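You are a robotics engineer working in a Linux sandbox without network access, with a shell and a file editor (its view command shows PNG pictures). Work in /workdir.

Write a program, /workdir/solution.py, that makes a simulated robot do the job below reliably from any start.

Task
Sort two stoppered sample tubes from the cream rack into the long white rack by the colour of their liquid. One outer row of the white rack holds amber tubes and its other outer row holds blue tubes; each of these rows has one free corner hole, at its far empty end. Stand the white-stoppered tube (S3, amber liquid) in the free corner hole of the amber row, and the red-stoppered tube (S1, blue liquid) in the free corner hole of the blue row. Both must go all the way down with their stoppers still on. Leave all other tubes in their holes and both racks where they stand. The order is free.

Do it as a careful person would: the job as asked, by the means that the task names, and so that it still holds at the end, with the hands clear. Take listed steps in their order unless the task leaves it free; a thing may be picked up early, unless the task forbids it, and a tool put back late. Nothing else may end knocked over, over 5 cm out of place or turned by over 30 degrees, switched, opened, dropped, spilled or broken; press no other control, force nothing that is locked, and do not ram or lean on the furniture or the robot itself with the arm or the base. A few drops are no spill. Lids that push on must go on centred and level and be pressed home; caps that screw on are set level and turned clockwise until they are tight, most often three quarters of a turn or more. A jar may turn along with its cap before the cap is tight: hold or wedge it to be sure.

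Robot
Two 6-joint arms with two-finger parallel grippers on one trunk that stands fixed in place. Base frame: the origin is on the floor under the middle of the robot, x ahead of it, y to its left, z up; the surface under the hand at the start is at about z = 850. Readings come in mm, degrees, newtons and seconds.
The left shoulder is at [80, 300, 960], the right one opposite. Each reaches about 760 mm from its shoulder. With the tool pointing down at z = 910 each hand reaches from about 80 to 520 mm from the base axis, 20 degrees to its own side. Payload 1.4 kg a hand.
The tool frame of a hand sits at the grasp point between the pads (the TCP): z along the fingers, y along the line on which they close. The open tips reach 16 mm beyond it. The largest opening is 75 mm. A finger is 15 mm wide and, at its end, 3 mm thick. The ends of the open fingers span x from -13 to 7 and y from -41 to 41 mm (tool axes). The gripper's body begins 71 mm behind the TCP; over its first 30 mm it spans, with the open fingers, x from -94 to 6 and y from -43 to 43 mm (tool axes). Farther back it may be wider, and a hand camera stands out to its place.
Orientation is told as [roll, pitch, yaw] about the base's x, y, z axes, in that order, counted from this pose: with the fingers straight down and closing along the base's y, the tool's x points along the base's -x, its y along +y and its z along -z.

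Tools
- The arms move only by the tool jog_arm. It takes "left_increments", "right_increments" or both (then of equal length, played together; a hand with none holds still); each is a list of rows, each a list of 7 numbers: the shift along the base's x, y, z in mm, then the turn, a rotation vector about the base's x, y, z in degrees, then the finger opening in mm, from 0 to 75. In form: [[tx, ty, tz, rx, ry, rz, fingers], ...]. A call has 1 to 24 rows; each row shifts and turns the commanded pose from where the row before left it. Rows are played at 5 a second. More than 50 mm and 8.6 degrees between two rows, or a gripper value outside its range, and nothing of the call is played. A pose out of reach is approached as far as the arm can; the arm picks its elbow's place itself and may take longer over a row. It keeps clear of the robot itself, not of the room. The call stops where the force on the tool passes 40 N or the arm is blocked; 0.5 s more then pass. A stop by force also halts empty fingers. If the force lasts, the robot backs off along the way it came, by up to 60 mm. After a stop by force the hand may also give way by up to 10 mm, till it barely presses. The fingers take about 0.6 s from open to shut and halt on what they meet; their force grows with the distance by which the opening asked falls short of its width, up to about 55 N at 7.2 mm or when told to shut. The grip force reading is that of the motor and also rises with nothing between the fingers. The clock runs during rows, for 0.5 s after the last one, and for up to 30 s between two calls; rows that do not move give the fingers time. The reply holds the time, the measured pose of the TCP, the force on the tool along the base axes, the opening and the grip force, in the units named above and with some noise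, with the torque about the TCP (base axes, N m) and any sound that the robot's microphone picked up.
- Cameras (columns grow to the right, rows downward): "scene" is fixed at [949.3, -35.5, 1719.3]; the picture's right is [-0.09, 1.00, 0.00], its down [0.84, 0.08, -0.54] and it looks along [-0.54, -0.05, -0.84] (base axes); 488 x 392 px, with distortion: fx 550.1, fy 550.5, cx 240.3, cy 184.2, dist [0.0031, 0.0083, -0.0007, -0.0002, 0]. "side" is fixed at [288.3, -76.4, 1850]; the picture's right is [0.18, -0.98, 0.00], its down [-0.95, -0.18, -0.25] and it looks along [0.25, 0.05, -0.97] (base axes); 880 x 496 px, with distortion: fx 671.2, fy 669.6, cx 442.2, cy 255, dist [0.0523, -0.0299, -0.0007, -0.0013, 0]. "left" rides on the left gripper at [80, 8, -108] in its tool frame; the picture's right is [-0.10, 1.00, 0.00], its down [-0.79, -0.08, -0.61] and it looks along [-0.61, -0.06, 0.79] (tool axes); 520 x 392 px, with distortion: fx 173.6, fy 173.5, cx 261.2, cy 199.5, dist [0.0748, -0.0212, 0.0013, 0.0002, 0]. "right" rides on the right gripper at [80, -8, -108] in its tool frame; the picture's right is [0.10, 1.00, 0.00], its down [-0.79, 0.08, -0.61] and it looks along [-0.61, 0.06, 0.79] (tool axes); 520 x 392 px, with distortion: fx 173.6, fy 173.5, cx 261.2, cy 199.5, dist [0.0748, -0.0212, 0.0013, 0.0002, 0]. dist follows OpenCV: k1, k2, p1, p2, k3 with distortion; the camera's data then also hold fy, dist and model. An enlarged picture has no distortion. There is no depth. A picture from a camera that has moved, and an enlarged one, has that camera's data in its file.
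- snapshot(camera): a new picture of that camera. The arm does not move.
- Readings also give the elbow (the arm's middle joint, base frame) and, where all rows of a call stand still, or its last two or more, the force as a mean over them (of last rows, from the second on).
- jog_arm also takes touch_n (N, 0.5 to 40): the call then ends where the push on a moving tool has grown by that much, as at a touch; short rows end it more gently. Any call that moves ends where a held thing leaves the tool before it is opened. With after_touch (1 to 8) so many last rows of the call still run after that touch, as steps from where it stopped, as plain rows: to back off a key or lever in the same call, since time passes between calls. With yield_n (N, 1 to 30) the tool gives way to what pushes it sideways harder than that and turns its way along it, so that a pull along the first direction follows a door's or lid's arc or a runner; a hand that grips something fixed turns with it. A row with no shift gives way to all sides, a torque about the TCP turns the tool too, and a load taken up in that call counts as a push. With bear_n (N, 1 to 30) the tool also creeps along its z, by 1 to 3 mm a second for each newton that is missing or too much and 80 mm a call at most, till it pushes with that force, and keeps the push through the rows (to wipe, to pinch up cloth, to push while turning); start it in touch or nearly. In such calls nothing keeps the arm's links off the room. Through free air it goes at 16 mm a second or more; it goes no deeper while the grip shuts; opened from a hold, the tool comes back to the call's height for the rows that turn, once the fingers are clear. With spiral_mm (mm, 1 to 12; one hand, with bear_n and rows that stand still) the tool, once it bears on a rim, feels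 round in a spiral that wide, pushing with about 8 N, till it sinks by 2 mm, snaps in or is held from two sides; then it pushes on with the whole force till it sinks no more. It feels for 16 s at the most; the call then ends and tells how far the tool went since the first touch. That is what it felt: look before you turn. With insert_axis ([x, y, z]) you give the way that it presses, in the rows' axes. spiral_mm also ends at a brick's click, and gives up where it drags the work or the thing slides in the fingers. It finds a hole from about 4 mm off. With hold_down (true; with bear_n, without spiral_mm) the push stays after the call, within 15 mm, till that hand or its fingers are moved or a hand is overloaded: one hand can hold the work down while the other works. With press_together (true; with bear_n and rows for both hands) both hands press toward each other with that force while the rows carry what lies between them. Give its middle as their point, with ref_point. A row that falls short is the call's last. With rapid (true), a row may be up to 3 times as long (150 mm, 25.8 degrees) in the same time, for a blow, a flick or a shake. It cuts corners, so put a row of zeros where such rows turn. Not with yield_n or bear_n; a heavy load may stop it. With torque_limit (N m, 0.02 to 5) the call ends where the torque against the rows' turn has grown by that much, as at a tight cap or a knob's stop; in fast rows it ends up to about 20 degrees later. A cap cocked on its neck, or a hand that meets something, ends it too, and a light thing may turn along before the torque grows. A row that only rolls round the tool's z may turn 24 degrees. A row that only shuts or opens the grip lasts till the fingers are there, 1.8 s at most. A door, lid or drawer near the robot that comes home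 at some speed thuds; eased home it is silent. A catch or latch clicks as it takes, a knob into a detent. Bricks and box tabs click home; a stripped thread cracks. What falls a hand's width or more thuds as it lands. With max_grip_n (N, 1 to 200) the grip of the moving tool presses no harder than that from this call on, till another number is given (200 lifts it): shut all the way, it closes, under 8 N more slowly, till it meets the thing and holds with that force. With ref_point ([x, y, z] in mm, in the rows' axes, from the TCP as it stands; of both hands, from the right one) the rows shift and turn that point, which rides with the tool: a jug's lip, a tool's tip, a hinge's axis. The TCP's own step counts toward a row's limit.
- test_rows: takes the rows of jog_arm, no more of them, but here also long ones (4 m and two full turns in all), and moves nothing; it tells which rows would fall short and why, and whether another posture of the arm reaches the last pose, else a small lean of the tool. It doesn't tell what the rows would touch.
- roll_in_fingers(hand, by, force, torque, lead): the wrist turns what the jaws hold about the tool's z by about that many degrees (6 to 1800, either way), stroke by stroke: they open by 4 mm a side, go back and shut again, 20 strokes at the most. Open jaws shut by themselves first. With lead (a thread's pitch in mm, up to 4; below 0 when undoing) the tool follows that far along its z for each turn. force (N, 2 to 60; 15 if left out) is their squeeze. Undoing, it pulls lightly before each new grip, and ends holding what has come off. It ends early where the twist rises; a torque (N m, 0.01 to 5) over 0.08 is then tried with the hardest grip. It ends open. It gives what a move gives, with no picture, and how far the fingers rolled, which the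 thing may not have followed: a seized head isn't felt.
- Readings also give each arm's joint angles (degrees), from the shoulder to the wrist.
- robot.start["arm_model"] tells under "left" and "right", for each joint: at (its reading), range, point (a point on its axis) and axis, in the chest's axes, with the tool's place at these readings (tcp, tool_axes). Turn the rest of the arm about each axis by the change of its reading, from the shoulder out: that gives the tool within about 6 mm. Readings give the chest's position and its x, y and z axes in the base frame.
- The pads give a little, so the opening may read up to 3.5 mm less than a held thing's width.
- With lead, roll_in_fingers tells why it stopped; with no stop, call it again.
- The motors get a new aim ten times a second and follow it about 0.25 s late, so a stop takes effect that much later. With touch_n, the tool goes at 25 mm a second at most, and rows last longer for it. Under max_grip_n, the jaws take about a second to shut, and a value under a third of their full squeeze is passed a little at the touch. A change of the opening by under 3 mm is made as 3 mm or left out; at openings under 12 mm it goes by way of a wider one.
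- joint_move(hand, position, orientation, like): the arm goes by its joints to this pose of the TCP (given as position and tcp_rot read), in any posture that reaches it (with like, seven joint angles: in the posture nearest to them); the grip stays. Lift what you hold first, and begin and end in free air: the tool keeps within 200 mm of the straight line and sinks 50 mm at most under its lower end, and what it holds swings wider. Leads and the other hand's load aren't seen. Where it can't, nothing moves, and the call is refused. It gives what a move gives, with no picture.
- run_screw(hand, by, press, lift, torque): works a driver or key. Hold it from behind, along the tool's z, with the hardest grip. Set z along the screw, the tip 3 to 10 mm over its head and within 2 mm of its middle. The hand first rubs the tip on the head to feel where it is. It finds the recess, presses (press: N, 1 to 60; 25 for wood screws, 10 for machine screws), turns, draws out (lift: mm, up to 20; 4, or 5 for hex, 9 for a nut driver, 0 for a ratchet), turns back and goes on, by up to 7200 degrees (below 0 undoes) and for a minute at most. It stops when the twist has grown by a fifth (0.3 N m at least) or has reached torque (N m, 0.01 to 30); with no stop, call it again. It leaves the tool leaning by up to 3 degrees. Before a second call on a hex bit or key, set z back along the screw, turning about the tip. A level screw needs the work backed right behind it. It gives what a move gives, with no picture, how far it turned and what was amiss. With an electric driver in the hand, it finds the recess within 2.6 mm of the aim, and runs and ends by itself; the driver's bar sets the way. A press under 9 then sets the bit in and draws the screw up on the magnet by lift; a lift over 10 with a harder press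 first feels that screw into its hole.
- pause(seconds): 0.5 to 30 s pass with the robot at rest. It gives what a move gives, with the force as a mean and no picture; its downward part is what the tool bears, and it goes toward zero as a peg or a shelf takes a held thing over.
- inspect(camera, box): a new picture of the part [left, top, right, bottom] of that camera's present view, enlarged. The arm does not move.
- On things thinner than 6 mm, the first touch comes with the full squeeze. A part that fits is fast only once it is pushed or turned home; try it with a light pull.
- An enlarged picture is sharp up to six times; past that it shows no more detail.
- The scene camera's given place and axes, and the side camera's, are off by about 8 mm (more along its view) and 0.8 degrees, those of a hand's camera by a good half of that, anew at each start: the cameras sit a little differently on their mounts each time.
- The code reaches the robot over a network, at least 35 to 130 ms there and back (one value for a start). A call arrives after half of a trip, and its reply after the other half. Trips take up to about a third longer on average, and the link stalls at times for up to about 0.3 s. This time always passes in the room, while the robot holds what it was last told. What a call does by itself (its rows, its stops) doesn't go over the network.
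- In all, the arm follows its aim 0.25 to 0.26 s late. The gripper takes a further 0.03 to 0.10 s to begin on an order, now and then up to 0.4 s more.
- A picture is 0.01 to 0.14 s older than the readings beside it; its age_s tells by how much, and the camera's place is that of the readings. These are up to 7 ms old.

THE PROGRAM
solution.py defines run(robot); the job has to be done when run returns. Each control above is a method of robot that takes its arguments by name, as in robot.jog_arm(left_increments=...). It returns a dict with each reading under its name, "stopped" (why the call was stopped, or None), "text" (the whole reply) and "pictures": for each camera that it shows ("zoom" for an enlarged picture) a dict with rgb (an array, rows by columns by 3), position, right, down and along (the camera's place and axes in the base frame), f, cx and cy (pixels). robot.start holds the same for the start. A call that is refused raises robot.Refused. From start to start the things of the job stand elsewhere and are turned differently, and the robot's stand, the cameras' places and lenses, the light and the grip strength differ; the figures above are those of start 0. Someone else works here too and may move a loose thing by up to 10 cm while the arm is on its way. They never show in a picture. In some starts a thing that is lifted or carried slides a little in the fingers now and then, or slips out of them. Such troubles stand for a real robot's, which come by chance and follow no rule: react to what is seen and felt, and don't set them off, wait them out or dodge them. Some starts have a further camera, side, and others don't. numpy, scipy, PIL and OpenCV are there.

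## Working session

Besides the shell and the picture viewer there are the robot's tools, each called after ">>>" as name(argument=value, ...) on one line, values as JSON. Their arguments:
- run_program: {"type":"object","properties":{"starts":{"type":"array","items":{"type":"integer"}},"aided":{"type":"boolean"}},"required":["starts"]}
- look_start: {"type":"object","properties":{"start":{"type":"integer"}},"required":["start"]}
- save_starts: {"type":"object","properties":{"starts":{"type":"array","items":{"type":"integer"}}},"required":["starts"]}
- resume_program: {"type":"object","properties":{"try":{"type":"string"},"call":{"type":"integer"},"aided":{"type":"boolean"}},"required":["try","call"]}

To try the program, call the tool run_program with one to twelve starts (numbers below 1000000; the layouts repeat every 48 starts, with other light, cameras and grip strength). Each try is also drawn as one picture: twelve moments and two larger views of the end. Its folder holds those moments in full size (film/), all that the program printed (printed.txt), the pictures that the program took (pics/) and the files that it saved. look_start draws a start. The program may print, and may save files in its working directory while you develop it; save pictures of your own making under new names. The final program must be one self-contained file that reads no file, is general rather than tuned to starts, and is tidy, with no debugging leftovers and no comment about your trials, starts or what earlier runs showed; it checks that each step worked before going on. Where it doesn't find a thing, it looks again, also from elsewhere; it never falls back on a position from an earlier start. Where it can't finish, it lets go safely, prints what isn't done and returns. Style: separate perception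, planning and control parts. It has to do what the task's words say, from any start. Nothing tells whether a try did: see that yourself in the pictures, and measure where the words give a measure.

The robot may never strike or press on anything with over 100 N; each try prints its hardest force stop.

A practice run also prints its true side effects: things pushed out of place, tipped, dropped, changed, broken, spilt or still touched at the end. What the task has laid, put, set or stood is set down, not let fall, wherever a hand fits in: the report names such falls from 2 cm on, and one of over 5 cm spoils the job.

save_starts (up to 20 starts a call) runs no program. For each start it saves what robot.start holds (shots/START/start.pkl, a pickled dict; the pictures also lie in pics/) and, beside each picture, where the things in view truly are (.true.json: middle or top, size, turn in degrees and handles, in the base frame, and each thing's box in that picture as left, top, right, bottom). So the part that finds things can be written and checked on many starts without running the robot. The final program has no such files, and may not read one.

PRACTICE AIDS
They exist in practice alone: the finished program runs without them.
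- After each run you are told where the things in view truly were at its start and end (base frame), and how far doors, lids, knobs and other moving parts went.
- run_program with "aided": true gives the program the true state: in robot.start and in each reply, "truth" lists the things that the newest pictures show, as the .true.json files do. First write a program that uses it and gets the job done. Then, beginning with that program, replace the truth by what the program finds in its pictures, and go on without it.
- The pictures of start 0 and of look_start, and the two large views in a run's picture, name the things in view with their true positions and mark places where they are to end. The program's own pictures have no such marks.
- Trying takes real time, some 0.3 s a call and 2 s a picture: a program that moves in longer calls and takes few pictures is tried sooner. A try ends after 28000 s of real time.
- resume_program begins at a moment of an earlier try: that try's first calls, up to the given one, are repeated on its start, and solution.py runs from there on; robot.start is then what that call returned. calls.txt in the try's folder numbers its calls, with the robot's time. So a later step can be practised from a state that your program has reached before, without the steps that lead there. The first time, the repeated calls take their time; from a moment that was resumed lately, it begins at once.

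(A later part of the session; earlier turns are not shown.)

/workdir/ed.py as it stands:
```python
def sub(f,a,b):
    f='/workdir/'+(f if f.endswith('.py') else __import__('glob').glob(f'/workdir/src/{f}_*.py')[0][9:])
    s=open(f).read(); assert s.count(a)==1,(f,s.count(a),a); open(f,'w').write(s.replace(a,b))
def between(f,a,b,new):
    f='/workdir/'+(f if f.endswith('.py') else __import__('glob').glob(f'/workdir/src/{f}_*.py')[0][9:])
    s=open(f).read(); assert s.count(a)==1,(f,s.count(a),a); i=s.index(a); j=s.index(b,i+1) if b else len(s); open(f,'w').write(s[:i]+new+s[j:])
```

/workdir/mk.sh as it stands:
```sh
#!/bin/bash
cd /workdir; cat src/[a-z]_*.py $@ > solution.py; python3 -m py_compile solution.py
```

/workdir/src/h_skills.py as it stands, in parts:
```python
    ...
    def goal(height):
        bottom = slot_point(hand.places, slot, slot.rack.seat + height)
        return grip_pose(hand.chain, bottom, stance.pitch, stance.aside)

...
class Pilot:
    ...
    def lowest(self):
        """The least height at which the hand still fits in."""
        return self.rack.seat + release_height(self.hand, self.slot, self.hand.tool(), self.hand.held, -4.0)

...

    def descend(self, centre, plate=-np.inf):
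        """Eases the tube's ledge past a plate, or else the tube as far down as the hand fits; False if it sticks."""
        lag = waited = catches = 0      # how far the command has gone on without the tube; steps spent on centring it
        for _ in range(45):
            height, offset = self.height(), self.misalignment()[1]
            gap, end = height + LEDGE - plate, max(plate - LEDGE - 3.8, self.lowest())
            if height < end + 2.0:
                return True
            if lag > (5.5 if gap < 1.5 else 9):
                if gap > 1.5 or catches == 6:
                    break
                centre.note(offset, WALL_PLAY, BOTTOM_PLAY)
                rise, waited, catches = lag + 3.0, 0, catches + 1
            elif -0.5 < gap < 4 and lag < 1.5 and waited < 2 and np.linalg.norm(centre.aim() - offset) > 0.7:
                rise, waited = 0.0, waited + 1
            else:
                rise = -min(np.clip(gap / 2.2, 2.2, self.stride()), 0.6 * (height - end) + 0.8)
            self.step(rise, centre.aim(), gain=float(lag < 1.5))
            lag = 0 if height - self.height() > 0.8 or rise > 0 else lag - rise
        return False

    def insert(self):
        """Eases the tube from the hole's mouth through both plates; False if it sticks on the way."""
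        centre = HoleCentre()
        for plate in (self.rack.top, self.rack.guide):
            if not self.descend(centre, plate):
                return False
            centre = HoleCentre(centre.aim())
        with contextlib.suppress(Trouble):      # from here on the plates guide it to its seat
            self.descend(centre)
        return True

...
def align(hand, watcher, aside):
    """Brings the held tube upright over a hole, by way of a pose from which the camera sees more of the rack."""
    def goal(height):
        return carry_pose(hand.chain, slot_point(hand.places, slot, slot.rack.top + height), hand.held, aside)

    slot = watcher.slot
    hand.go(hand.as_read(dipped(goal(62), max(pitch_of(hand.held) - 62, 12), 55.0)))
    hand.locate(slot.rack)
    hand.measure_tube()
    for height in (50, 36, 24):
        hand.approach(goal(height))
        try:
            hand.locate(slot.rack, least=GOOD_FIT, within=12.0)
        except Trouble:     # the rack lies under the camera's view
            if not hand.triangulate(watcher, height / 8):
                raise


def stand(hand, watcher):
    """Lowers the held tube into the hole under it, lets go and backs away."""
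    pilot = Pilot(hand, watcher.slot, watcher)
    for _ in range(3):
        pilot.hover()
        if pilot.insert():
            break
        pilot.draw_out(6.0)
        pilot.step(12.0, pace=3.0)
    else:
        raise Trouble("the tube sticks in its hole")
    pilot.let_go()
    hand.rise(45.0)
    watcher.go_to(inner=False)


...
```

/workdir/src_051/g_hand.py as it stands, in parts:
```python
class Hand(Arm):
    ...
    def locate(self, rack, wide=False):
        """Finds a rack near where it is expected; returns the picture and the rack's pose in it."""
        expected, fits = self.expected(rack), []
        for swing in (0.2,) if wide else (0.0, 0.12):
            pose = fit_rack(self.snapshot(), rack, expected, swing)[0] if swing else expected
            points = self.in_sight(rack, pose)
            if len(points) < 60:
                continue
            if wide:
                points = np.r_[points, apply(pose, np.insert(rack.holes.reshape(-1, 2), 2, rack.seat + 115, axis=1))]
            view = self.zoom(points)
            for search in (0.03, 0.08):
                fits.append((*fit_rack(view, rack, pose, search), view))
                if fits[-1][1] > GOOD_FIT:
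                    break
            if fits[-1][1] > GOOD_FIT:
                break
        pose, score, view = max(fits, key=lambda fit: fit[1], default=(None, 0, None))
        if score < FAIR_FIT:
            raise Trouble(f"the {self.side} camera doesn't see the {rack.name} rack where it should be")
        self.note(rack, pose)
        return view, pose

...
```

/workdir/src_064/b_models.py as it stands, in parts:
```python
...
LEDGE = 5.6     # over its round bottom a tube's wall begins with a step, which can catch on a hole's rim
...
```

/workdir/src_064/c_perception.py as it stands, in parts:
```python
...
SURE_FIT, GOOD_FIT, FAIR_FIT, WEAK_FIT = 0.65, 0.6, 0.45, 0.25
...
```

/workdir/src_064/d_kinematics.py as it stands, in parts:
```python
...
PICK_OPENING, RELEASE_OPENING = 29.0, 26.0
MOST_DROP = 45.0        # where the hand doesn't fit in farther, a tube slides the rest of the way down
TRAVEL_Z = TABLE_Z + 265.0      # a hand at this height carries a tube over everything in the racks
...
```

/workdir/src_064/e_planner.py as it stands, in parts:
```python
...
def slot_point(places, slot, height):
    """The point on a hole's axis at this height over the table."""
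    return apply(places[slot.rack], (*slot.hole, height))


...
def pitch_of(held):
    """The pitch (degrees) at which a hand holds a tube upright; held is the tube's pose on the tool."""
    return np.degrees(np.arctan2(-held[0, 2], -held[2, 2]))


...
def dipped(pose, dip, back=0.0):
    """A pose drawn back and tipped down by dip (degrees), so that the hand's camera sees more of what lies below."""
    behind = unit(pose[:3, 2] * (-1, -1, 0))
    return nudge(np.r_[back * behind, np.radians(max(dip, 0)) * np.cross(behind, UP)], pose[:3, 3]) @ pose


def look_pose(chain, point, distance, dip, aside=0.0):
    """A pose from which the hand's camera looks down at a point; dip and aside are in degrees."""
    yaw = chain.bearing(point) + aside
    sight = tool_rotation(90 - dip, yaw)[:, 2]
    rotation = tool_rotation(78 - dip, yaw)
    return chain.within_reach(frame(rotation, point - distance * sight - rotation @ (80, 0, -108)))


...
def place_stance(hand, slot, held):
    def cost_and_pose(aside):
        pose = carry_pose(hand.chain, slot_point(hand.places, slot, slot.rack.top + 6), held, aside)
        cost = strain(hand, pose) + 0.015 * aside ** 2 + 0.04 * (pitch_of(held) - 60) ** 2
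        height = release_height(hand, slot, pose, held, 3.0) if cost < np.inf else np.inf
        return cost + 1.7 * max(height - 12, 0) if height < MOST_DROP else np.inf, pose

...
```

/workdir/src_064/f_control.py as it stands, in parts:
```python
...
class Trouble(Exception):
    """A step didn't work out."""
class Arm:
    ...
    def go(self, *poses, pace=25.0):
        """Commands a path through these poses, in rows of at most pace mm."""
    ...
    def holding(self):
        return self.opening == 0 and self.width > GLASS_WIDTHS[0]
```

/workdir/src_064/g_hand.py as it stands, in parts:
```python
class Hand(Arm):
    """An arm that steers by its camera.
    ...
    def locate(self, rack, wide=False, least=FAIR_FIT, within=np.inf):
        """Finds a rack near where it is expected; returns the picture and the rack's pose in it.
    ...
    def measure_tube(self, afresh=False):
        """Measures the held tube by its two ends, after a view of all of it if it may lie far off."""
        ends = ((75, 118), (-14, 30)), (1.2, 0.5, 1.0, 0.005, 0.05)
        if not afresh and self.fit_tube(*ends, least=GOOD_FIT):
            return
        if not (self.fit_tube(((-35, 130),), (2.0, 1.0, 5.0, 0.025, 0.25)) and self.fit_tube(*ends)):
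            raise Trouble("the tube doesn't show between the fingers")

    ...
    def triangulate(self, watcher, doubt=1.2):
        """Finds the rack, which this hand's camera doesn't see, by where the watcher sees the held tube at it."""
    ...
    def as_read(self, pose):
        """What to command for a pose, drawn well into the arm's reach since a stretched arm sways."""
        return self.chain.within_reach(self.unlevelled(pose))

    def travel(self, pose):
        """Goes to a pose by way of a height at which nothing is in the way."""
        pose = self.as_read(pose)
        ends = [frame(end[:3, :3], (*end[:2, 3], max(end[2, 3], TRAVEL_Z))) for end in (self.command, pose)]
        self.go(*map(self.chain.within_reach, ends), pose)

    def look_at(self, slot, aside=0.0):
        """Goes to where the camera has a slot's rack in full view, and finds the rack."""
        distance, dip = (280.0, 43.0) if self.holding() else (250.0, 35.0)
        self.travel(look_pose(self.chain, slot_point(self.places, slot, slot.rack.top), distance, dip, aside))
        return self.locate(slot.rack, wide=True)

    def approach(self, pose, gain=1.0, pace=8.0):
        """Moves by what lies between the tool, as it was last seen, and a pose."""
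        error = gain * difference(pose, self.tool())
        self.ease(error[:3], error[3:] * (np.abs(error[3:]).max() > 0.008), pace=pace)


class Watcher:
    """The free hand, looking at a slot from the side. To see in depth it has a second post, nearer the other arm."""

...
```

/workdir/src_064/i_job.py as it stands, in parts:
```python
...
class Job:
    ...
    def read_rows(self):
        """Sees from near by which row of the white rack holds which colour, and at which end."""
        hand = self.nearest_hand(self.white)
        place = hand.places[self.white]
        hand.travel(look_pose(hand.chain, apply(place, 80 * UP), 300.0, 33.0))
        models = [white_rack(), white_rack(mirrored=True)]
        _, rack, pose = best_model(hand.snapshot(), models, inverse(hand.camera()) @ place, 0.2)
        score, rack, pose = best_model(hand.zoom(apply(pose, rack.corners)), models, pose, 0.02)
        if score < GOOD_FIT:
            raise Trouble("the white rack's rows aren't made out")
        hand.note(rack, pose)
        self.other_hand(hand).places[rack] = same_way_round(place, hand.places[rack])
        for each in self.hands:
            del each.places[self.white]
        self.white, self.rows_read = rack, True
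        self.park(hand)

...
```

```bash
cd /workdir && grep -v "^\[[0-9]*\]  *t[ur][bi]" runs/064_start43205/log.txt | cut -c1-150 | grep -v "\] [CM] " | grep -v cream | grep -E "plan|placing|TROUB|>>|<< swing|tip|let_go|standing" | awk 'NR>8' | head -70
```

```text
[88] >> swing
[122] << swing None
[125] r white [0.41, 0.91] tip [-324.3 -126.3 89.5] lean [41.5 14.8] lead [2.1 2.4 -4.6] w 11.2 spare 15 place [786.5 -160.2 845.3] tilt [-1.2 -2.8 0.
[125] >> align
[127] r white [0.84] tip [-154.1 -59.8 75.] lean [20.7 8.] lead [1. 2. -8.1] w 11.2 spare 21 
[133] TROUBLE the right camera doesn't see the white rack where it should be [0.35, 0.41, 0.12, 0.14, 0.12]
[142] TROUBLE the right camera doesn't see the white rack where it should be [0.54, 0.54, 0.37, 0.56, 0.56]
[151] TROUBLE the right camera doesn't see the white rack where it should be [0.49, 0.49, 0.32, 0.47, 0.47]
[156] placing right 53 p88 a0 now 84 spare 18 rel 6
[158] >> swing
[184] << swing None
[187] r white [0.5, 0.93] tip [-324.9 -120.8 88.5] lean [41.7 15.9] lead [1.7 2.7 -4.8] w 11.2 spare 19 place [786.8 -160.3 844.6] tilt [-1.1 -2.8 0.]
[187] >> align
[189] r white [0.85] tip [-159.3 -62.1 68.9] lean [23.5 8.9] lead [1.9 1.1 -5.4] w 11.2 spare 20 
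[195] TROUBLE the right camera doesn't see the white rack where it should be [0.57, 0.56, 0.33, 0.57, 0.56]
[204] TROUBLE the right camera doesn't see the white rack where it should be [0.5, 0.5, 0.25, 0.54, 0.5]
[211] r white [0.9] tip [-19.6 -9.3 27.3] lean [-0.3 0.3] lead [0.5 2.5 -8.1] w 11.2 spare 9 
[211] placing right 50 p88 a0 now 79 spare 21 rel 4
[211] >> swing
[240] << swing None
[243] r white [0.52, 0.92] tip [-325.9 -120.2 84.2] lean [42.9 15.8] lead [1.4 2. -5.6] w 11.2 spare 17 place [786.8 -160.1 845.2] tilt [-1.1 -2.8 0.]
[243] >> align
[245] r white [0.82] tip [-158.5 -63. 72.8] lean [23.2 8.8] lead [1.3 1.8 -7.7] w 11.2 spare 21 
[250] TROUBLE the right camera doesn't see the white rack where it should be [0.12, 0.13, 0.16]
[258] TROUBLE the right camera doesn't see the white rack where it should be [0.13, 0.11, 0.11]
[267] TROUBLE the right camera doesn't see the white rack where it should be [0.53, 0.54, 0.2, 0.11, 0.11]
[272] placing right 41 p89 a0 now 89 spare 18 rel 2
[392] << let_go None
[399] standing (array([0. , -0.2, 1.]), array([0. , 0.8]))
[399] plan left inf (64, 0) False
[399] plan right 108 (74, 0) True
[403] plan right 110 (74, 0) True
[403] >> pick
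[428] >> lift_out
[445] >> place
[449] r white [0.52, 0.9] tip [-363. -20.9 93.4] lean [34.6 2.7] lead [2.9 -2.2 -4.3] w 11.9 spare 13 place [790.5 -160.4 843.7] tilt [-1.6 -2.3 0.]
[456] placing right 120 p94 a0 now 72 spare 12 rel 36
[456] >> swing
[496] << swing None
[499] r white [0.45, 0.89] tip [-381.5 -31. 107.9] lean [49.7 3.4] lead [2.6 0.4 -5.3] w 11.5 spare 18 place [789.8 -156.5 844.2] tilt [-1.7 -2.3 0.]
[499] >> align
[501] r white [0.92] tip [-204.2 -18. 77.4] lean [32. 2.2] lead [2. 1.5 -5.7] w 11.5 spare 22 
[506] TROUBLE the right camera doesn't see the white rack where it should be [0.29, 0.23, 0.16]
[515] TROUBLE the right camera doesn't see the white rack where it should be [0.22, 0.28, -0.03, 0.04, 0.02]
[523] TROUBLE the right camera doesn't see the white rack where it should be [0.39, 0.59, 0.67]
[528] placing right 153 p98 a0 now 94 spare 8 rel 39
[530] >> swing
[559] << swing None
[562] r white [0.43, 0.86] tip [-371.2 -20.4 104.8] lean [49.8 3.8] lead [1.8 -1.2 -3.5] w 11.5 spare 17 place [790.6 -159.2 844.] tilt [-1.7 -2.4 0.]
[562] >> align
[564] r white [0.91] tip [-202.4 -12.5 78.7] lean [32.6 2.1] lead [2.5 -2.4 -6.4] w 11.5 spare 21 
[570] TROUBLE the right camera doesn't see the white rack where it should be [0.0, 0.0, 0.21, 0.24, 0.24]
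[579] TROUBLE the right camera doesn't see the white rack where it should be [0.4, 0.21, 0.16, 0.11, 0.18]
[586] r white [0.78] tip [-21.4 -2.6 21.4] lean [0.3 0.2] lead [1.2 3.2 -7.4] w 11.5 spare 10 
[586] placing right 148 p98 a0 now 89 spare 8 rel 38
[586] >> swing
[621] << swing None
[624] r white [0.45, 0.86] tip [-375.9 -20.3 102.3] lean [50. 3.8] lead [2.7 -0.8 -4.1] w 11.5 spare 18 place [790.4 -159.6 843.9] tilt [-1.7 -2.3 0.]
[624] >> align
[626] r white [0.91] tip [-205.2 -14.1 79.6] lean [32.7 2.2] lead [2.6 -2.4 -5.6] w 11.5 spare 20 
[631] TROUBLE the right camera doesn't see the white rack where it should be [0.48, 0.12, 0.07]
[640] TROUBLE the right camera doesn't see the white rack where it should be [0.05, 0.17, 0.24, 0.31, 0.27]
[648] TROUBLE the right camera doesn't see the white rack where it should be [0.48, 0.58, 0.39]
[653] placing right 147 p98 a0 now 95 spare 8 rel 37
[653] TROUBLE the right hand doesn't reach the hole None
[664] >> place
[667] r white [0.5, 0.9] tip [-384.2 -24.9 106.9] lean [48.7 3.2] lead [2.6 2.3 -4.2] w 11.5 spare 20 place [789.8 -156.6 843.7] tilt [-1.7 -2.4 0.]
[674] placing right 113 p94 a0 now 90 spare 10 rel 29
[674] >> swing
[702] << swing None
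```

```bash
cd /workdir && cat ed.py && python3 - <<'E'
from ed import *
sub('h','''    def descend(self, centre, plate=-np.inf):
        """Eases the tube's ledge past a plate, or else the tube as far down as the hand fits; False if it sticks."""
''','''    def descend(self, centre, level, plate=-np.inf):
        """Eases the tube down to a level, or as far as the hand fits, its ledge past a plate; False if it sticks."""
''')
sub('h','max(plate - LEDGE - 3.8, self.lowest())','max(level, self.lowest())')
sub('h','if not self.descend(centre, plate):','if not self.descend(centre, plate - LEDGE - 3.8, plate):')
sub('h','            self.descend(centre)\n','            self.descend(centre, self.rack.seat + LEAST_DROP)\n')
sub('e','''MOST_DROP''','''MOST_DROP''') if 0 else None
sub('d','''MOST_DROP = 45.0 ''','''LEAST_DROP = 12.0       # a tube is let go this near its seat, since pressing it on there would shake the rack
MOST_DROP = 45.0 ''')
sub('e','max(height - 12, 0)','max(height - LEAST_DROP, 0)')
between('h','    slot = watcher.slot\n    hand.go(hand.as_read(dipped(goal(62)','def stand(','''    def find_hole(height, **demands):
        try:
            hand.locate(slot.rack, **demands)
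        except Trouble:     # the rack lies under the camera's view, or shows too faintly
            if not hand.triangulate(watcher, height / 8):
                raise

    slot = watcher.slot
    hand.go(hand.as_read(dipped(goal(62), max(pitch_of(hand.held) - 62, 12), 55.0)))
    hand.measure_tube()
    find_hole(62)
    for height in (50, 36, 24):
        hand.approach(goal(height))
        find_hole(height, least=GOOD_FIT, within=12.0)


''')
between('g','    def look_at(','    def approach(','''    def look_at(self, slot, aside=0.0):
        """Goes to where the camera has a slot's rack in full view and finds the rack, if need be from elsewhere."""
        def look(steeper, turned):
            point = slot_point(self.places, slot, slot.rack.top)
            self.travel(look_pose(self.chain, point, distance, dip + steeper, aside + turned))
            return self.locate(slot.rack, wide=True)

        distance, dip = (280.0, 43.0) if self.holding() else (250.0, 35.0)
        try:
            return look(0, 0)
        except Trouble:
            return look(12, -14 * (np.sign(aside) or 1))

''')
sub('i','''        if score < GOOD_FIT:
            raise Trouble("the white''','''        if score < FAIR_FIT:
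            raise Trouble("the white''')
E
sed -n '/^def align/,/^def stand/p' src/h_skills.py; cat x_var.py
```

```text
def sub(f,a,b):
    f='/workdir/'+(f if f.endswith('.py') else __import__('glob').glob(f'/workdir/src/{f}_*.py')[0][9:])
    s=open(f).read(); assert s.count(a)==1,(f,s.count(a),a); open(f,'w').write(s.replace(a,b))
def between(f,a,b,new):
    f='/workdir/'+(f if f.endswith('.py') else __import__('glob').glob(f'/workdir/src/{f}_*.py')[0][9:])
    s=open(f).read(); assert s.count(a)==1,(f,s.count(a),a); i=s.index(a); j=s.index(b,i+1) if b else len(s); open(f,'w').write(s[:i]+new+s[j:])
def align(hand, watcher, aside):
    """Brings the held tube upright over a hole, by way of a pose from which the camera sees more of the rack."""
    def goal(height):
        return carry_pose(hand.chain, slot_point(hand.places, slot, slot.rack.top + height), hand.held, aside)

    def find_hole(height, **demands):
        try:
            hand.locate(slot.rack, **demands)
        except Trouble:     # the rack lies under the camera's view, or shows too faintly
            if not hand.triangulate(watcher, height / 8):
                raise

    slot = watcher.slot
    hand.go(hand.as_read(dipped(goal(62), max(pitch_of(hand.held) - 62, 12), 55.0)))
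    hand.measure_tube()
    find_hole(62)
    for height in (50, 36, 24):
        hand.approach(goal(height))
        find_hole(height, least=GOOD_FIT, within=12.0)


def stand(hand, watcher):


import glob
def which(start):
    for f in glob.glob('/workdir/shots/*/start.pkl'):
        s=pickle.load(open(f,'rb'))
        if np.allclose(s['pictures']['scene']['position'],start['pictures']['scene']['position'],atol=.05) and np.allclose(s['pictures']['side']['position'],start['pictures']['side']['position'],atol=.05): return int(f.split('/')[-2])
VAR={9:'lay',31:'lay',2:'slide',20:'slide',5:'slide',16:'slide'}
_run2=run
def run(robot):
    global ATTEMPTS
    v=VAR.get(which(robot.start)); log('VARIANT',v); print(v)
    if v=='noside': del robot.start['pictures']['side']
    if v=='nofixed': del robot.start['pictures']['side'],robot.start['pictures']['scene']
    if v=='slide':
        n=[0]; oldl=lift_out
        def lo(*a):
            global MOST_SLIDE
            n[0]+=1; MOST_SLIDE=-9 if n[0] in (1,3) else 8; oldl(*a)
        globals()['lift_out']=lo
    if v in('back','lay'):
        ATTEMPTS=2; old=Pilot.hover
        def hover(p):
            old(p)
            if v=='lay' or p.rack.name=='white':
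                if p.rack.name=='white': p.descend(HoleCentre(),p.rack.top)
                raise Trouble('forced')
        Pilot.hover=hover
    if v=='moved':
        n=[0]; rng=np.random.default_rng(which(robot.start)); oldf=Job.fetch
        def shift(job,rack,d):
            a=rng.uniform(0,6.3); log('MOVE',rack.name,d,round(a,1))
            for h in job.hands: h.places[rack]=frame(None,(d*np.cos(a),d*np.sin(a),0))@h.places[rack]@frame(turn(0.15*UP))
        def fetch(job,c):
            n[0]+=1
            if n[0] in(1,3): shift(job,job.cream,90 if n[0]==1 else 40)
            h=oldf(job,c); shift(job,job.white,45 if job.done else 90); return h
        Job.fetch=fetch
    _run2(robot)
```

```bash
cd /workdir && python3 - <<'E'
from ed import *
between('x_var.py','VAR={','_run2=run',"VAR={3:'faint',12:'faint',37:'faint',20:'faint',8:'look2',33:'look2',27:'look2'}\n")
sub('x_var.py',"    if v=='moved':","""    if v=='faint':
        oldloc=Hand.locate
        def loc(h,rack,wide=False,least=FAIR_FIT,within=np.inf):
            if h.holding() and rack.name=='white' and not wide and within==np.inf: raise Trouble('forced faint')
            return oldloc(h,rack,wide,least,within)
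        Hand.locate=loc
    if v=='look2':
        oldloc=Hand.locate; oldlook=Hand.look_at; flag=[0]
        def loc(h,rack,wide=False,least=FAIR_FIT,within=np.inf):
            if flag[0]: flag[0]=0; raise Trouble('forced look')
            return oldloc(h,rack,wide,least,within)
        def look(h,*a): flag[0]=1; return oldlook(h,*a)
        Hand.locate=loc; Hand.look_at=look
    if v=='moved':""")
E
./mk.sh dbg.py x_var.py
```

```text
(no output)
```

>>> run_program(starts=[3731,16011,3,12,37,20,8,33])

```text
start 3731: the program ran to its end; ended at 572 s after 536 calls; force stops 0; side effects: none; picture: runs/066_start3731/film.png
truly, at the start (base frame, mm): sample tube middle [567.0, 104.0, 905.0], turned -90.0 degrees; white rack back row hole 15 top [777.0, -256.0, 887.0], turned -90.0 degrees; sample tube middle [567.0, 156.0, 905.0], turned -90.0 degrees; white rack front row hole 1 top [711.0, -44.0, 887.0], turned -90.0 degrees; tube stopper middle [567.0, 156.0, 957.0], turned -90.0 degrees; glass test tube middle [592.0, 129.0, 905.0], turned -90.0 degrees; vortex mixer speed dial middle [578.0, 498.0, 883.0], turned to 0.0 degrees (shut 0.0, open 140.0); tube stopper middle [567.0, 104.0, 957.0], turned -90.0 degrees; cream tube rack middle [580.0, 90.0, 881.0], turned -90.0 degrees; glass test tube middle [592.0, 78.0, 905.0], turned -90.0 degrees; vortex mixer mode dial middle [578.0, 553.0, 883.0], turned to 50.0 degrees (shut 0.0, open 100.0); glass test tube middle [713.0, -256.0, 937.0], turned -90.0 degrees; glass test tube middle [713.0, -241.0, 937.0], turned -90.0 degrees; blank tube middle [567.0, 26.0, 905.0], turned -90.0 degrees; glass test tube middle [713.0, -226.0, 937.0], turned -90.0 degrees; glass test tube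 middle [713.0, -211.0, 937.0], turned -90.0 degrees
truly, at the end (base frame, mm): sample tube middle [776.0, -257.0, 937.0], turned -135.0 degrees; white rack back row hole 15 top [777.0, -256.0, 887.0], turned -90.0 degrees; sample tube middle [712.0, -44.0, 937.0], turned -88.0 degrees; white rack front row hole 1 top [711.0, -44.0, 887.0], turned -90.0 degrees; vortex mixer mode dial middle [578.0, 553.0, 883.0], turned to 50.0 degrees (shut 0.0, open 100.0); vortex mixer speed dial middle [578.0, 498.0, 883.0], turned to 0.0 degrees (shut 0.0, open 140.0); colorimeter filter dial middle [614.0, 684.0, 921.0], turned to 0.0 degrees (shut 0.0, open 110.0); glass test tube middle [713.0, -256.0, 937.0], turned -90.0 degrees; vortex mixer cup middle [677.0, 525.0, 951.0], slid to -0.0 (shut 0.0, open 3.0); glass test tube middle [713.0, -241.0, 937.0], turned -90.0 degrees; glass test tube middle [713.0, -226.0, 937.0], turned -90.0 degrees; glass test tube middle [713.0, -211.0, 937.0], turned -90.0 degrees; tube stopper middle [775.0, -258.0, 989.0], turned -135.0 degrees; vortex mixer middle [665.0, 525.0, 893.0], turned -90.0 degrees; glass test tube middle [712.0, -195.0, 937.0], turned -90.0 degrees; glass test tube middle [712.0, -180.0, 937.0], turned -90.0 degrees
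truly, parts that move: vortex mixer speed dial turns from 0 (shut) to 140 (open) degrees: 0 at the start, 0 to 0 on the way, 0 at the end; vortex mixer mode dial turns from 0 (shut) to 100 (open) degrees: 50 at the start, 50 to 50 on the way, 50 at the end; vortex mixer cup slides from 0 (shut) to 3 (open) mm: -0 at the start, -0 to -0 on the way, -0 at the end; colorimeter filter dial turns from 0 (shut) to 110 (open) degrees: 0 at the start, 0 to 0 on the way, 0 at the end; block heater temperature dial turns from 0 (shut) to 110 (open) degrees: 0 at the start, 0 to 0 on the way, 0 at the end; colorimeter lid turns from 0 (shut) to 100 (open) degrees: -0 at the start, -0 to -0 on the way, -0 at the end
None
S1 (blue, red stopper) is in its hole
S3 (amber, white stopper) is in its hole

start 16011: the program ran to its end; ended at 613 s after 436 calls; force stops 0; side effects: none; picture: runs/066_start16011/film.png
truly, at the start (base frame, mm): sample tube middle [612.0, 204.0, 905.0], turned -90.0 degrees; white rack back row hole 15 top [822.0, -156.0, 887.0], turned -90.0 degrees; sample tube middle [612.0, 256.0, 905.0], turned -90.0 degrees; white rack front row hole 1 top [756.0, 56.0, 887.0], turned -90.0 degrees; tube stopper middle [612.0, 256.0, 957.0], turned -90.0 degrees; tube stopper middle [612.0, 204.0, 957.0], turned -90.0 degrees; glass test tube middle [637.0, 229.0, 905.0], turned -90.0 degrees; cream tube rack middle [625.0, 190.0, 881.0], turned -90.0 degrees; glass test tube middle [637.0, 178.0, 905.0], turned -90.0 degrees; blank tube middle [612.0, 126.0, 905.0], turned -90.0 degrees; vortex mixer speed dial middle [578.0, 598.0, 883.0], turned to 0.0 degrees (shut 0.0, open 140.0); controller power switch middle [637.0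, -594.0, 913.0], turned to -9.0 degrees (shut -9.0, open 9.0); glass test tube middle [758.0, -156.0, 937.0], turned -90.0 degrees; lab beaker middle [780.0, 390.0, 897.0], turned -70.0 degrees; vortex mixer mode dial middle [578.0, 653.0, 883.0], turned to 50.0 degrees (shut 0.0, open 100.0); glass test tube middle [758.0, -141.0, 937.0], turned -90.0 degrees
truly, at the end (base frame, mm): sample tube middle [417.0, 221.0, 856.0], turned -38.0 degrees; white rack back row hole 15 top [822.0, -156.0, 887.0], turned -90.0 degrees; sample tube middle [756.0, 57.0, 937.0], turned -75.0 degrees; white rack front row hole 1 top [756.0, 56.0, 887.0], turned -90.0 degrees; vortex mixer speed dial middle [578.0, 598.0, 883.0], turned to 0.0 degrees (shut 0.0, open 140.0); vortex mixer mode dial middle [578.0, 653.0, 883.0], turned to 50.0 degrees (shut 0.0, open 100.0); controller power switch middle [637.0, -594.0, 913.0], turned to -9.0 degrees (shut -9.0, open 9.0); vortex mixer cup middle [677.0, 625.0, 951.0], slid to -0.0 (shut 0.0, open 3.0); vortex mixer middle [665.0, 625.0, 893.0], turned -90.0 degrees; colorimeter filter dial middle [614.0, 784.0, 921.0], turned to 0.0 degrees (shut 0.0, open 110.0); colorimeter power switch middle [579.0, 780.0, 881.0], turned to -9.0 degrees (shut -9.0, open 9.0); controller test button middle [635.0, -659.0, 909.0], slid to -0.0 (shut 0.0, open 2.0); glass test tube middle [758.0, -156.0, 937.0], turned -90.0 degrees; glass test tube middle [758.0, -141.0, 937.0], turned -90.0 degrees; colorimeter read button middle [610.0, 839.0, 912.0], slid to -0.0 (shut 0.0, open 2.0); tube stopper middle [449.0, 262.0, 857.0], turned -38.0 degrees
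truly, parts that move: vortex mixer speed dial turns from 0 (shut) to 140 (open) degrees: 0 at the start, 0 to 0 on the way, 0 at the end; controller power switch turns from -9 (shut) to 9 (open) degrees: -9 at the start, -9 to -9 on the way, -9 at the end; vortex mixer mode dial turns from 0 (shut) to 100 (open) degrees: 50 at the start, 50 to 50 on the way, 50 at the end; vortex mixer cup slides from 0 (shut) to 3 (open) mm: -0 at the start, -0 to -0 on the way, -0 at the end; colorimeter power switch turns from -9 (shut) to 9 (open) degrees: -9 at the start, -9 to -9 on the way, -9 at the end; colorimeter filter dial turns from 0 (shut) to 110 (open) degrees: 0 at the start, 0 to 0 on the way, 0 at the end; controller mode selector turns from 0 (shut) to 60 (open) degrees: 0 at the start, 0 to 0 on the way, 0 at the end; colorimeter read button slides from 0 (shut) to 2 (open) mm: -0 at the start, -0 to -0 on the way, -0 at the end
None
the tube has left the fingers
a sample isn't seen in either rack
a sample isn't seen in either rack
a sample isn't seen in either rack
a sample isn't seen in either rack
S1 (blue, red stopper) is in its hole
S3 (amber, white stopper) is NOT in its hole

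start 3: the program ran to its end; ended at 363 s after 349 calls; force stops 0; side effects: none; picture: runs/066_start3/film.png
truly, at the start (base frame, mm): sample tube middle [533.0, 204.0, 905.0], turned -90.0 degrees; white rack back row hole 15 top [743.0, -156.0, 887.0], turned -90.0 degrees; sample tube middle [533.0, 256.0, 905.0], turned -90.0 degrees; white rack front row hole 1 top [677.0, 56.0, 887.0], turned -90.0 degrees; tube stopper middle [533.0, 256.0, 957.0], turned -90.0 degrees; glass test tube middle [558.0, 229.0, 905.0], turned -90.0 degrees; tube stopper middle [533.0, 204.0, 957.0], turned -90.0 degrees; cream tube rack middle [546.0, 190.0, 881.0], turned -90.0 degrees; glass test tube middle [558.0, 178.0, 905.0], turned -90.0 degrees; blank tube middle [533.0, 126.0, 905.0], turned -90.0 degrees; glass test tube middle [679.0, -156.0, 937.0], turned -90.0 degrees; glass test tube middle [679.0, -141.0, 937.0], turned -90.0 degrees; glass test tube middle [679.0, -126.0, 937.0], turned -90.0 degrees; glass test tube middle [679.0, -111.0, 937.0], turned -90.0 degrees; vortex mixer speed dial middle [578.0, 598.0, 883.0], turned to 0.0 degrees (shut 0.0, open 140.0); glass test tube middle [678.0, -95.0, 937.0], turned -90.0 degrees
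truly, at the end (base frame, mm): sample tube middle [742.0, -157.0, 937.0], turned -126.0 degrees; white rack back row hole 15 top [743.0, -156.0, 887.0], turned -90.0 degrees; sample tube middle [677.0, 56.0, 937.0], turned -97.0 degrees; white rack front row hole 1 top [677.0, 56.0, 887.0], turned -90.0 degrees; vortex mixer speed dial middle [578.0, 598.0, 883.0], turned to 0.0 degrees (shut 0.0, open 140.0); vortex mixer mode dial middle [578.0, 653.0, 883.0], turned to 50.0 degrees (shut 0.0, open 100.0); glass test tube middle [679.0, -156.0, 937.0], turned -90.0 degrees; controller power switch middle [637.0, -594.0, 913.0], turned to -9.0 degrees (shut -9.0, open 9.0); glass test tube middle [679.0, -141.0, 937.0], turned -90.0 degrees; vortex mixer cup middle [677.0, 625.0, 951.0], slid to -0.0 (shut 0.0, open 3.0); tube stopper middle [741.0, -157.0, 989.0], turned -126.0 degrees; glass test tube middle [679.0, -126.0, 937.0], turned -90.0 degrees; glass test tube middle [679.0, -111.0, 937.0], turned -90.0 degrees; vortex mixer middle [665.0, 625.0, 893.0], turned -90.0 degrees; glass test tube middle [678.0, -95.0, 937.0], turned -90.0 degrees; colorimeter filter dial middle [614.0, 784.0, 921.0], turned to 0.0 degrees (shut 0.0, open 110.0)
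truly, parts that move: vortex mixer speed dial turns from 0 (shut) to 140 (open) degrees: 0 at the start, 0 to 0 on the way, 0 at the end; controller power switch turns from -9 (shut) to 9 (open) degrees: -9 at the start, -9 to -9 on the way, -9 at the end; vortex mixer mode dial turns from 0 (shut) to 100 (open) degrees: 50 at the start, 50 to 50 on the way, 50 at the end; controller test button slides from 0 (shut) to 2 (open) mm: -0 at the start, -0 to -0 on the way, -0 at the end; colorimeter power switch turns from -9 (shut) to 9 (open) degrees: -9 at the start, -9 to -9 on the way, -9 at the end; colorimeter filter dial turns from 0 (shut) to 110 (open) degrees: 0 at the start, 0 to 0 on the way, 0 at the end; vortex mixer cup slides from 0 (shut) to 3 (open) mm: -0 at the start, -0 to -0 on the way, -0 at the end
faint
S1 (blue, red stopper) is in its hole
S3 (amber, white stopper) is in its hole

start 12: the program ran to its end; ended at 456 s after 450 calls; force stops 0; side effects: none; picture: runs/066_start12/film.png
truly, at the start (base frame, mm): sample tube middle [487.0, 251.0, 905.0], turned -90.0 degrees; white rack back row hole 15 top [697.0, -109.0, 887.0], turned -90.0 degrees; sample tube middle [487.0, 303.0, 905.0], turned -90.0 degrees; white rack front row hole 1 top [631.0, 103.0, 887.0], turned -90.0 degrees; tube stopper middle [487.0, 303.0, 957.0], turned -90.0 degrees; tube stopper middle [487.0, 251.0, 957.0], turned -90.0 degrees; cream tube rack middle [500.0, 237.0, 881.0], turned -90.0 degrees; glass test tube middle [512.0, 276.0, 905.0], turned -90.0 degrees; glass test tube middle [512.0, 225.0, 905.0], turned -90.0 degrees; blank tube middle [487.0, 173.0, 905.0], turned -90.0 degrees; glass test tube middle [633.0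, -109.0, 937.0], turned -90.0 degrees; glass test tube middle [633.0, -94.0, 937.0], turned -90.0 degrees; glass test tube middle [633.0, -79.0, 937.0], turned -90.0 degrees; glass test tube middle [633.0, -64.0, 937.0], turned -90.0 degrees; glass test tube middle [632.0, -48.0, 937.0], turned -90.0 degrees; glass test tube middle [632.0, -33.0, 937.0], turned -90.0 degrees
truly, at the end (base frame, mm): sample tube middle [697.0, -109.0, 937.0], turned -116.0 degrees; white rack back row hole 15 top [697.0, -109.0, 887.0], turned -90.0 degrees; sample tube middle [632.0, 102.0, 937.0], turned -105.0 degrees; white rack front row hole 1 top [631.0, 103.0, 887.0], turned -90.0 degrees; vortex mixer speed dial middle [628.0, 598.0, 883.0], turned to 0.0 degrees (shut 0.0, open 140.0); vortex mixer mode dial middle [628.0, 653.0, 883.0], turned to 50.0 degrees (shut 0.0, open 100.0); glass test tube middle [633.0, -109.0, 937.0], turned -90.0 degrees; tube stopper middle [696.0, -108.0, 989.0], turned -116.0 degrees; controller power switch middle [687.0, -594.0, 913.0], turned to -9.0 degrees (shut -9.0, open 9.0); glass test tube middle [633.0, -94.0, 937.0], turned -90.0 degrees; glass test tube middle [633.0, -79.0, 937.0], turned -90.0 degrees; glass test tube middle [512.0, 278.0, 905.0], turned -90.0 degrees; vortex mixer cup middle [727.0, 625.0, 951.0], slid to -0.0 (shut 0.0, open 3.0); glass test tube middle [633.0, -64.0, 937.0], turned -90.0 degrees; colorimeter power switch middle [629.0, 780.0, 881.0], turned to -9.0 degrees (shut -9.0, open 9.0); glass test tube middle [633.0, -48.0, 937.0], turned -90.0 degrees
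truly, parts that move: controller power switch turns from -9 (shut) to 9 (open) degrees: -9 at the start, -9 to -9 on the way, -9 at the end; vortex mixer mode dial turns from 0 (shut) to 100 (open) degrees: 50 at the start, 50 to 50 on the way, 50 at the end; controller test button slides from 0 (shut) to 2 (open) mm: -0 at the start, -0 to -0 on the way, -0 at the end; vortex mixer speed dial turns from 0 (shut) to 140 (open) degrees: 0 at the start, 0 to 0 on the way, 0 at the end; controller reset button slides from 0 (shut) to 2 (open) mm: -0 at the start, -0 to -0 on the way, -0 at the end; vortex mixer cup slides from 0 (shut) to 3 (open) mm: -0 at the start, -0 to -0 on the way, -0 at the end; colorimeter power switch turns from -9 (shut) to 9 (open) degrees: -9 at the start, -9 to -9 on the way, -9 at the end; colorimeter filter dial turns from 0 (shut) to 110 (open) degrees: 0 at the start, 0 to 0 on the way, 0 at the end
faint
S1 (blue, red stopper) is in its hole
S3 (amber, white stopper) is in its hole

start 37: the program ran to its end; ended at 606 s after 567 calls; force stops 0; side effects: none; picture: runs/066_start37/film.png
truly, at the start (base frame, mm): sample tube middle [608.0, 204.0, 905.0], turned -90.0 degrees; white rack back row hole 15 top [818.0, -156.0, 887.0], turned -90.0 degrees; sample tube middle [608.0, 256.0, 905.0], turned -90.0 degrees; white rack front row hole 1 top [752.0, 56.0, 887.0], turned -90.0 degrees; tube stopper middle [608.0, 256.0, 957.0], turned -90.0 degrees; tube stopper middle [608.0, 204.0, 957.0], turned -90.0 degrees; glass test tube middle [633.0, 229.0, 905.0], turned -90.0 degrees; cream tube rack middle [621.0, 190.0, 881.0], turned -90.0 degrees; glass test tube middle [633.0, 178.0, 905.0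], turned -90.0 degrees; blank tube middle [608.0, 126.0, 905.0], turned -90.0 degrees; vortex mixer speed dial middle [578.0, 598.0, 883.0], turned to 0.0 degrees (shut 0.0, open 140.0); controller power switch middle [637.0, -594.0, 913.0], turned to -9.0 degrees (shut -9.0, open 9.0); glass test tube middle [754.0, -156.0, 937.0], turned -90.0 degrees; glass test tube middle [754.0, -141.0, 937.0], turned -90.0 degrees; vortex mixer mode dial middle [578.0, 653.0, 883.0], turned to 50.0 degrees (shut 0.0, open 100.0); lab beaker middle [780.0, 390.0, 897.0], turned -70.0 degrees
truly, at the end (base frame, mm): sample tube middle [818.0, -157.0, 937.0], turned -135.0 degrees; white rack back row hole 15 top [818.0, -156.0, 887.0], turned -90.0 degrees; sample tube middle [752.0, 57.0, 937.0], turned -76.0 degrees; white rack front row hole 1 top [752.0, 56.0, 887.0], turned -90.0 degrees; vortex mixer speed dial middle [578.0, 598.0, 883.0], turned to 0.0 degrees (shut 0.0, open 140.0); vortex mixer mode dial middle [578.0, 653.0, 883.0], turned to 50.0 degrees (shut 0.0, open 100.0); controller power switch middle [637.0, -594.0, 913.0], turned to -9.0 degrees (shut -9.0, open 9.0); vortex mixer cup middle [677.0, 625.0, 951.0], slid to -0.0 (shut 0.0, open 3.0); vortex mixer middle [665.0, 625.0, 893.0], turned -90.0 degrees; colorimeter filter dial middle [614.0, 784.0, 921.0], turned to 0.0 degrees (shut 0.0, open 110.0); colorimeter power switch middle [579.0, 780.0, 881.0], turned to -9.0 degrees (shut -9.0, open 9.0); controller test button middle [635.0, -659.0, 909.0], slid to -0.0 (shut 0.0, open 2.0); glass test tube middle [754.0, -156.0, 937.0], turned -90.0 degrees; glass test tube middle [754.0, -141.0, 937.0], turned -90.0 degrees; glass test tube middle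 [754.0, -126.0, 937.0], turned -90.0 degrees; colorimeter read button middle [610.0, 839.0, 912.0], slid to -0.0 (shut 0.0, open 2.0)
truly, parts that move: vortex mixer speed dial turns from 0 (shut) to 140 (open) degrees: 0 at the start, 0 to 0 on the way, 0 at the end; controller power switch turns from -9 (shut) to 9 (open) degrees: -9 at the start, -9 to -9 on the way, -9 at the end; vortex mixer mode dial turns from 0 (shut) to 100 (open) degrees: 50 at the start, 50 to 50 on the way, 50 at the end; vortex mixer cup slides from 0 (shut) to 3 (open) mm: -0 at the start, -0 to -0 on the way, -0 at the end; colorimeter power switch turns from -9 (shut) to 9 (open) degrees: -9 at the start, -9 to -9 on the way, -9 at the end; colorimeter filter dial turns from 0 (shut) to 110 (open) degrees: 0 at the start, 0 to 0 on the way, 0 at the end; controller test button slides from 0 (shut) to 2 (open) mm: -0 at the start, -0 to -0 on the way, -0 at the end; controller reset button slides from 0 (shut) to 2 (open) mm: -0 at the start, -0 to -0 on the way, -0 at the end
faint
S1 (blue, red stopper) is in its hole
S3 (amber, white stopper) is in its hole

start 20: the program ran to its end; ended at 386 s after 406 calls; force stops 0; side effects: none; picture: runs/066_start20/film.png
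truly, at the start (base frame, mm): sample tube middle [437.0, 136.0, 905.0], turned -90.0 degrees; white rack back row hole 15 top [647.0, -225.0, 887.0], turned -90.0 degrees; sample tube middle [437.0, 188.0, 905.0], turned -90.0 degrees; white rack front row hole 1 top [581.0, -13.0, 887.0], turned -90.0 degrees; tube stopper middle [437.0, 188.0, 957.0], turned -90.0 degrees; glass test tube middle [462.0, 161.0, 905.0], turned -90.0 degrees; tube stopper middle [437.0, 136.0, 957.0], turned -90.0 degrees; cream tube rack middle [450.0, 122.0, 881.0], turned -90.0 degrees; glass test tube middle [462.0, 110.0, 905.0], turned -90.0 degrees; glass test tube middle [583.0, -225.0, 937.0], turned -90.0 degrees; glass test tube middle [583.0, -210.0, 937.0], turned -90.0 degrees; glass test tube middle [583.0, -195.0, 937.0], turned -90.0 degrees; glass test tube middle [583.0, -180.0, 937.0], turned -90.0 degrees; glass test tube middle [582.0, -164.0, 937.0], turned -90.0 degrees; blank tube middle [437.0, 58.0, 905.0], turned -90.0 degrees; glass test tube middle [582.0, -149.0, 937.0], turned -90.0 degrees
truly, at the end (base frame, mm): sample tube middle [647.0, -225.0, 937.0], turned -141.0 degrees; white rack back row hole 15 top [647.0, -225.0, 887.0], turned -90.0 degrees; sample tube middle [581.0, -12.0, 937.0], turned -129.0 degrees; white rack front row hole 1 top [581.0, -13.0, 887.0], turned -90.0 degrees; tube stopper middle [648.0, -225.0, 989.0], turned -141.0 degrees; glass test tube middle [583.0, -225.0, 937.0], turned -90.0 degrees; glass test tube middle [583.0, -210.0, 937.0], turned -90.0 degrees; glass test tube middle [583.0, -195.0, 937.0], turned -90.0 degrees; glass test tube middle [583.0, -180.0, 937.0], turned -90.0 degrees; vortex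 mixer speed dial middle [578.0, 598.0, 883.0], turned to 0.0 degrees (shut 0.0, open 140.0); glass test tube middle [583.0, -164.0, 937.0], turned -90.0 degrees; vortex mixer mode dial middle [578.0, 653.0, 883.0], turned to 50.0 degrees (shut 0.0, open 100.0); glass test tube middle [582.0, -149.0, 937.0], turned -90.0 degrees; glass test tube middle [582.0, -134.0, 937.0], turned -90.0 degrees; vortex mixer cup middle [677.0, 625.0, 951.0], slid to -0.0 (shut 0.0, open 3.0); controller power switch middle [637.0, -594.0, 913.0], turned to -9.0 degrees (shut -9.0, open 9.0)
truly, parts that move: vortex mixer mode dial turns from 0 (shut) to 100 (open) degrees: 50 at the start, 50 to 50 on the way, 50 at the end; vortex mixer speed dial turns from 0 (shut) to 140 (open) degrees: 0 at the start, 0 to 0 on the way, 0 at the end; colorimeter power switch turns from -9 (shut) to 9 (open) degrees: -9 at the start, -9 to -9 on the way, -9 at the end; colorimeter filter dial turns from 0 (shut) to 110 (open) degrees: 0 at the start, 0 to 0 on the way, 0 at the end; controller test button slides from 0 (shut) to 2 (open) mm: -0 at the start, -0 to -0 on the way, -0 at the end; controller reset button slides from 0 (shut) to 2 (open) mm: -0 at the start, -0 to -0 on the way, -0 at the end; controller power switch turns from -9 (shut) to 9 (open) degrees: -9 at the start, -9 to -9 on the way, -9 at the end; colorimeter read button slides from 0 (shut) to 2 (open) mm: -0 at the start, -0 to -0 on the way, -0 at the end
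faint
S1 (blue, red stopper) is in its hole
S3 (amber, white stopper) is in its hole

start 8: the program ran to its end; ended at 389 s after 378 calls; force stops 0; side effects: none; picture: runs/066_start8/film.png
truly, at the start (base frame, mm): sample tube middle [437.0, 156.0, 905.0], turned -90.0 degrees; white rack back row hole 15 top [647.0, -204.0, 887.0], turned -90.0 degrees; sample tube middle [437.0, 208.0, 905.0], turned -90.0 degrees; white rack front row hole 1 top [581.0, 8.0, 887.0], turned -90.0 degrees; tube stopper middle [437.0, 208.0, 957.0], turned -90.0 degrees; glass test tube middle [462.0, 181.0, 905.0], turned -90.0 degrees; tube stopper middle [437.0, 156.0, 957.0], turned -90.0 degrees; cream tube rack middle [450.0, 142.0, 881.0], turned -90.0 degrees; glass test tube middle [462.0, 130.0, 905.0], turned -90.0 degrees; glass test tube middle [583.0, -204.0, 937.0], turned -90.0 degrees; glass test tube middle [583.0, -189.0, 937.0], turned -90.0 degrees; blank tube middle [437.0, 78.0, 905.0], turned -90.0 degrees; glass test tube middle [583.0, -174.0, 937.0], turned -90.0 degrees; glass test tube middle [583.0, -159.0, 937.0], turned -90.0 degrees; glass test tube middle [582.0, -143.0, 937.0], turned -90.0 degrees; glass test tube middle [582.0, -128.0, 937.0], turned -90.0 degrees
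truly, at the end (base frame, mm): sample tube middle [646.0, -205.0, 937.0], turned -123.0 degrees; white rack back row hole 15 top [647.0, -204.0, 887.0], turned -90.0 degrees; sample tube middle [582.0, 8.0, 937.0], turned -79.0 degrees; white rack front row hole 1 top [581.0, 8.0, 887.0], turned -90.0 degrees; tube stopper middle [646.0, -205.0, 989.0], turned -123.0 degrees; glass test tube middle [583.0, -204.0, 937.0], turned -90.0 degrees; glass test tube middle [583.0, -189.0, 937.0], turned -90.0 degrees; glass test tube middle [583.0, -174.0, 937.0], turned -90.0 degrees; glass test tube middle [583.0, -159.0, 937.0], turned -90.0 degrees; vortex mixer speed dial middle [578.0, 648.0, 883.0], turned to 0.0 degrees (shut 0.0, open 140.0); glass test tube middle [583.0, -143.0, 937.0], turned -90.0 degrees; controller power switch middle [637.0, -544.0, 913.0], turned to -9.0 degrees (shut -9.0, open 9.0); glass test tube middle [582.0, -128.0, 937.0], turned -90.0 degrees; vortex mixer mode dial middle [578.0, 703.0, 883.0], turned to 50.0 degrees (shut 0.0, open 100.0); glass test tube middle [582.0, -113.0, 937.0], turned -90.0 degrees; vortex mixer cup middle [677.0, 675.0, 951.0], slid to -0.0 (shut 0.0, open 3.0)
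truly, parts that move: vortex mixer speed dial turns from 0 (shut) to 140 (open) degrees: 0 at the start, 0 to 0 on the way, 0 at the end; vortex mixer mode dial turns from 0 (shut) to 100 (open) degrees: 50 at the start, 50 to 50 on the way, 50 at the end; controller reset button slides from 0 (shut) to 2 (open) mm: -0 at the start, -0 to -0 on the way, -0 at the end; controller test button slides from 0 (shut) to 2 (open) mm: -0 at the start, -0 to -0 on the way, -0 at the end; controller mode selector turns from 0 (shut) to 60 (open) degrees: 0 at the start, 0 to 0 on the way, 0 at the end; controller power switch turns from -9 (shut) to 9 (open) degrees: -9 at the start, -9 to -9 on the way, -9 at the end; colorimeter power switch turns from -9 (shut) to 9 (open) degrees: -9 at the start, -9 to -9 on the way, -9 at the end; colorimeter filter dial turns from 0 (shut) to 110 (open) degrees: 0 at the start, 0 to 0 on the way, 0 at the end
look2
S1 (blue, red stopper) is in its hole
S3 (amber, white stopper) is in its hole

start 33: the program ran to its end; ended at 374 s after 354 calls; force stops 0; side effects: none; picture: runs/066_start33/film.png
truly, at the start (base frame, mm): sample tube middle [374.0, 204.0, 905.0], turned -90.0 degrees; white rack back row hole 15 top [584.0, -156.0, 887.0], turned -90.0 degrees; sample tube middle [374.0, 256.0, 905.0], turned -90.0 degrees; white rack front row hole 1 top [518.0, 56.0, 887.0], turned -90.0 degrees; glass test tube middle [399.0, 229.0, 905.0], turned -90.0 degrees; tube stopper middle [374.0, 256.0, 957.0], turned -90.0 degrees; cream tube rack middle [387.0, 190.0, 881.0], turned -90.0 degrees; glass test tube middle [399.0, 178.0, 905.0], turned -90.0 degrees; tube stopper middle [374.0, 204.0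, 957.0], turned -90.0 degrees; glass test tube middle [520.0, -156.0, 937.0], turned -90.0 degrees; glass test tube middle [520.0, -141.0, 937.0], turned -90.0 degrees; blank tube middle [374.0, 126.0, 905.0], turned -90.0 degrees; glass test tube middle [520.0, -126.0, 937.0], turned -90.0 degrees; glass test tube middle [520.0, -111.0, 937.0], turned -90.0 degrees; glass test tube middle [519.0, -95.0, 937.0], turned -90.0 degrees; glass test tube middle [519.0, -80.0, 937.0], turned -90.0 degrees
truly, at the end (base frame, mm): sample tube middle [583.0, -157.0, 937.0], turned -129.0 degrees; white rack back row hole 15 top [584.0, -156.0, 887.0], turned -90.0 degrees; sample tube middle [518.0, 56.0, 937.0], turned -62.0 degrees; white rack front row hole 1 top [518.0, 56.0, 887.0], turned -90.0 degrees; tube stopper middle [582.0, -158.0, 989.0], turned -129.0 degrees; glass test tube middle [520.0, -156.0, 937.0], turned -90.0 degrees; glass test tube middle [520.0, -141.0, 937.0], turned -90.0 degrees; glass test tube middle [520.0, -126.0, 937.0], turned -90.0 degrees; glass test tube middle [520.0, -111.0, 937.0], turned -90.0 degrees; vortex mixer speed dial middle [578.0, 598.0, 883.0], turned to 0.0 degrees (shut 0.0, open 140.0); glass test tube middle [519.0, -95.0, 937.0], turned -90.0 degrees; vortex mixer mode dial middle [578.0, 653.0, 883.0], turned to 50.0 degrees (shut 0.0, open 100.0); controller power switch middle [637.0, -594.0, 913.0], turned to -9.0 degrees (shut -9.0, open 9.0); glass test tube middle [519.0, -80.0, 937.0], turned -90.0 degrees; glass test tube middle [519.0, -65.0, 937.0], turned -90.0 degrees; vortex mixer cup middle [677.0, 625.0, 951.0], slid to -0.0 (shut 0.0, open 3.0)
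truly, parts that move: controller test button slides from 0 (shut) to 2 (open) mm: -0 at the start, -0 to -0 on the way, -0 at the end; controller power switch turns from -9 (shut) to 9 (open) degrees: -9 at the start, -9 to -9 on the way, -9 at the end; controller reset button slides from 0 (shut) to 2 (open) mm: -0 at the start, -0 to -0 on the way, -0 at the end; vortex mixer mode dial turns from 0 (shut) to 100 (open) degrees: 50 at the start, 50 to 50 on the way, 50 at the end; vortex mixer speed dial turns from 0 (shut) to 140 (open) degrees: 0 at the start, 0 to 0 on the way, 0 at the end; colorimeter power switch turns from -9 (shut) to 9 (open) degrees: -9 at the start, -9 to -9 on the way, -9 at the end; vortex mixer cup slides from 0 (shut) to 3 (open) mm: -0 at the start, -0 to -0 on the way, -0 at the end
look2
S1 (blue, red stopper) is in its hole
S3 (amber, white stopper) is in its hole
```

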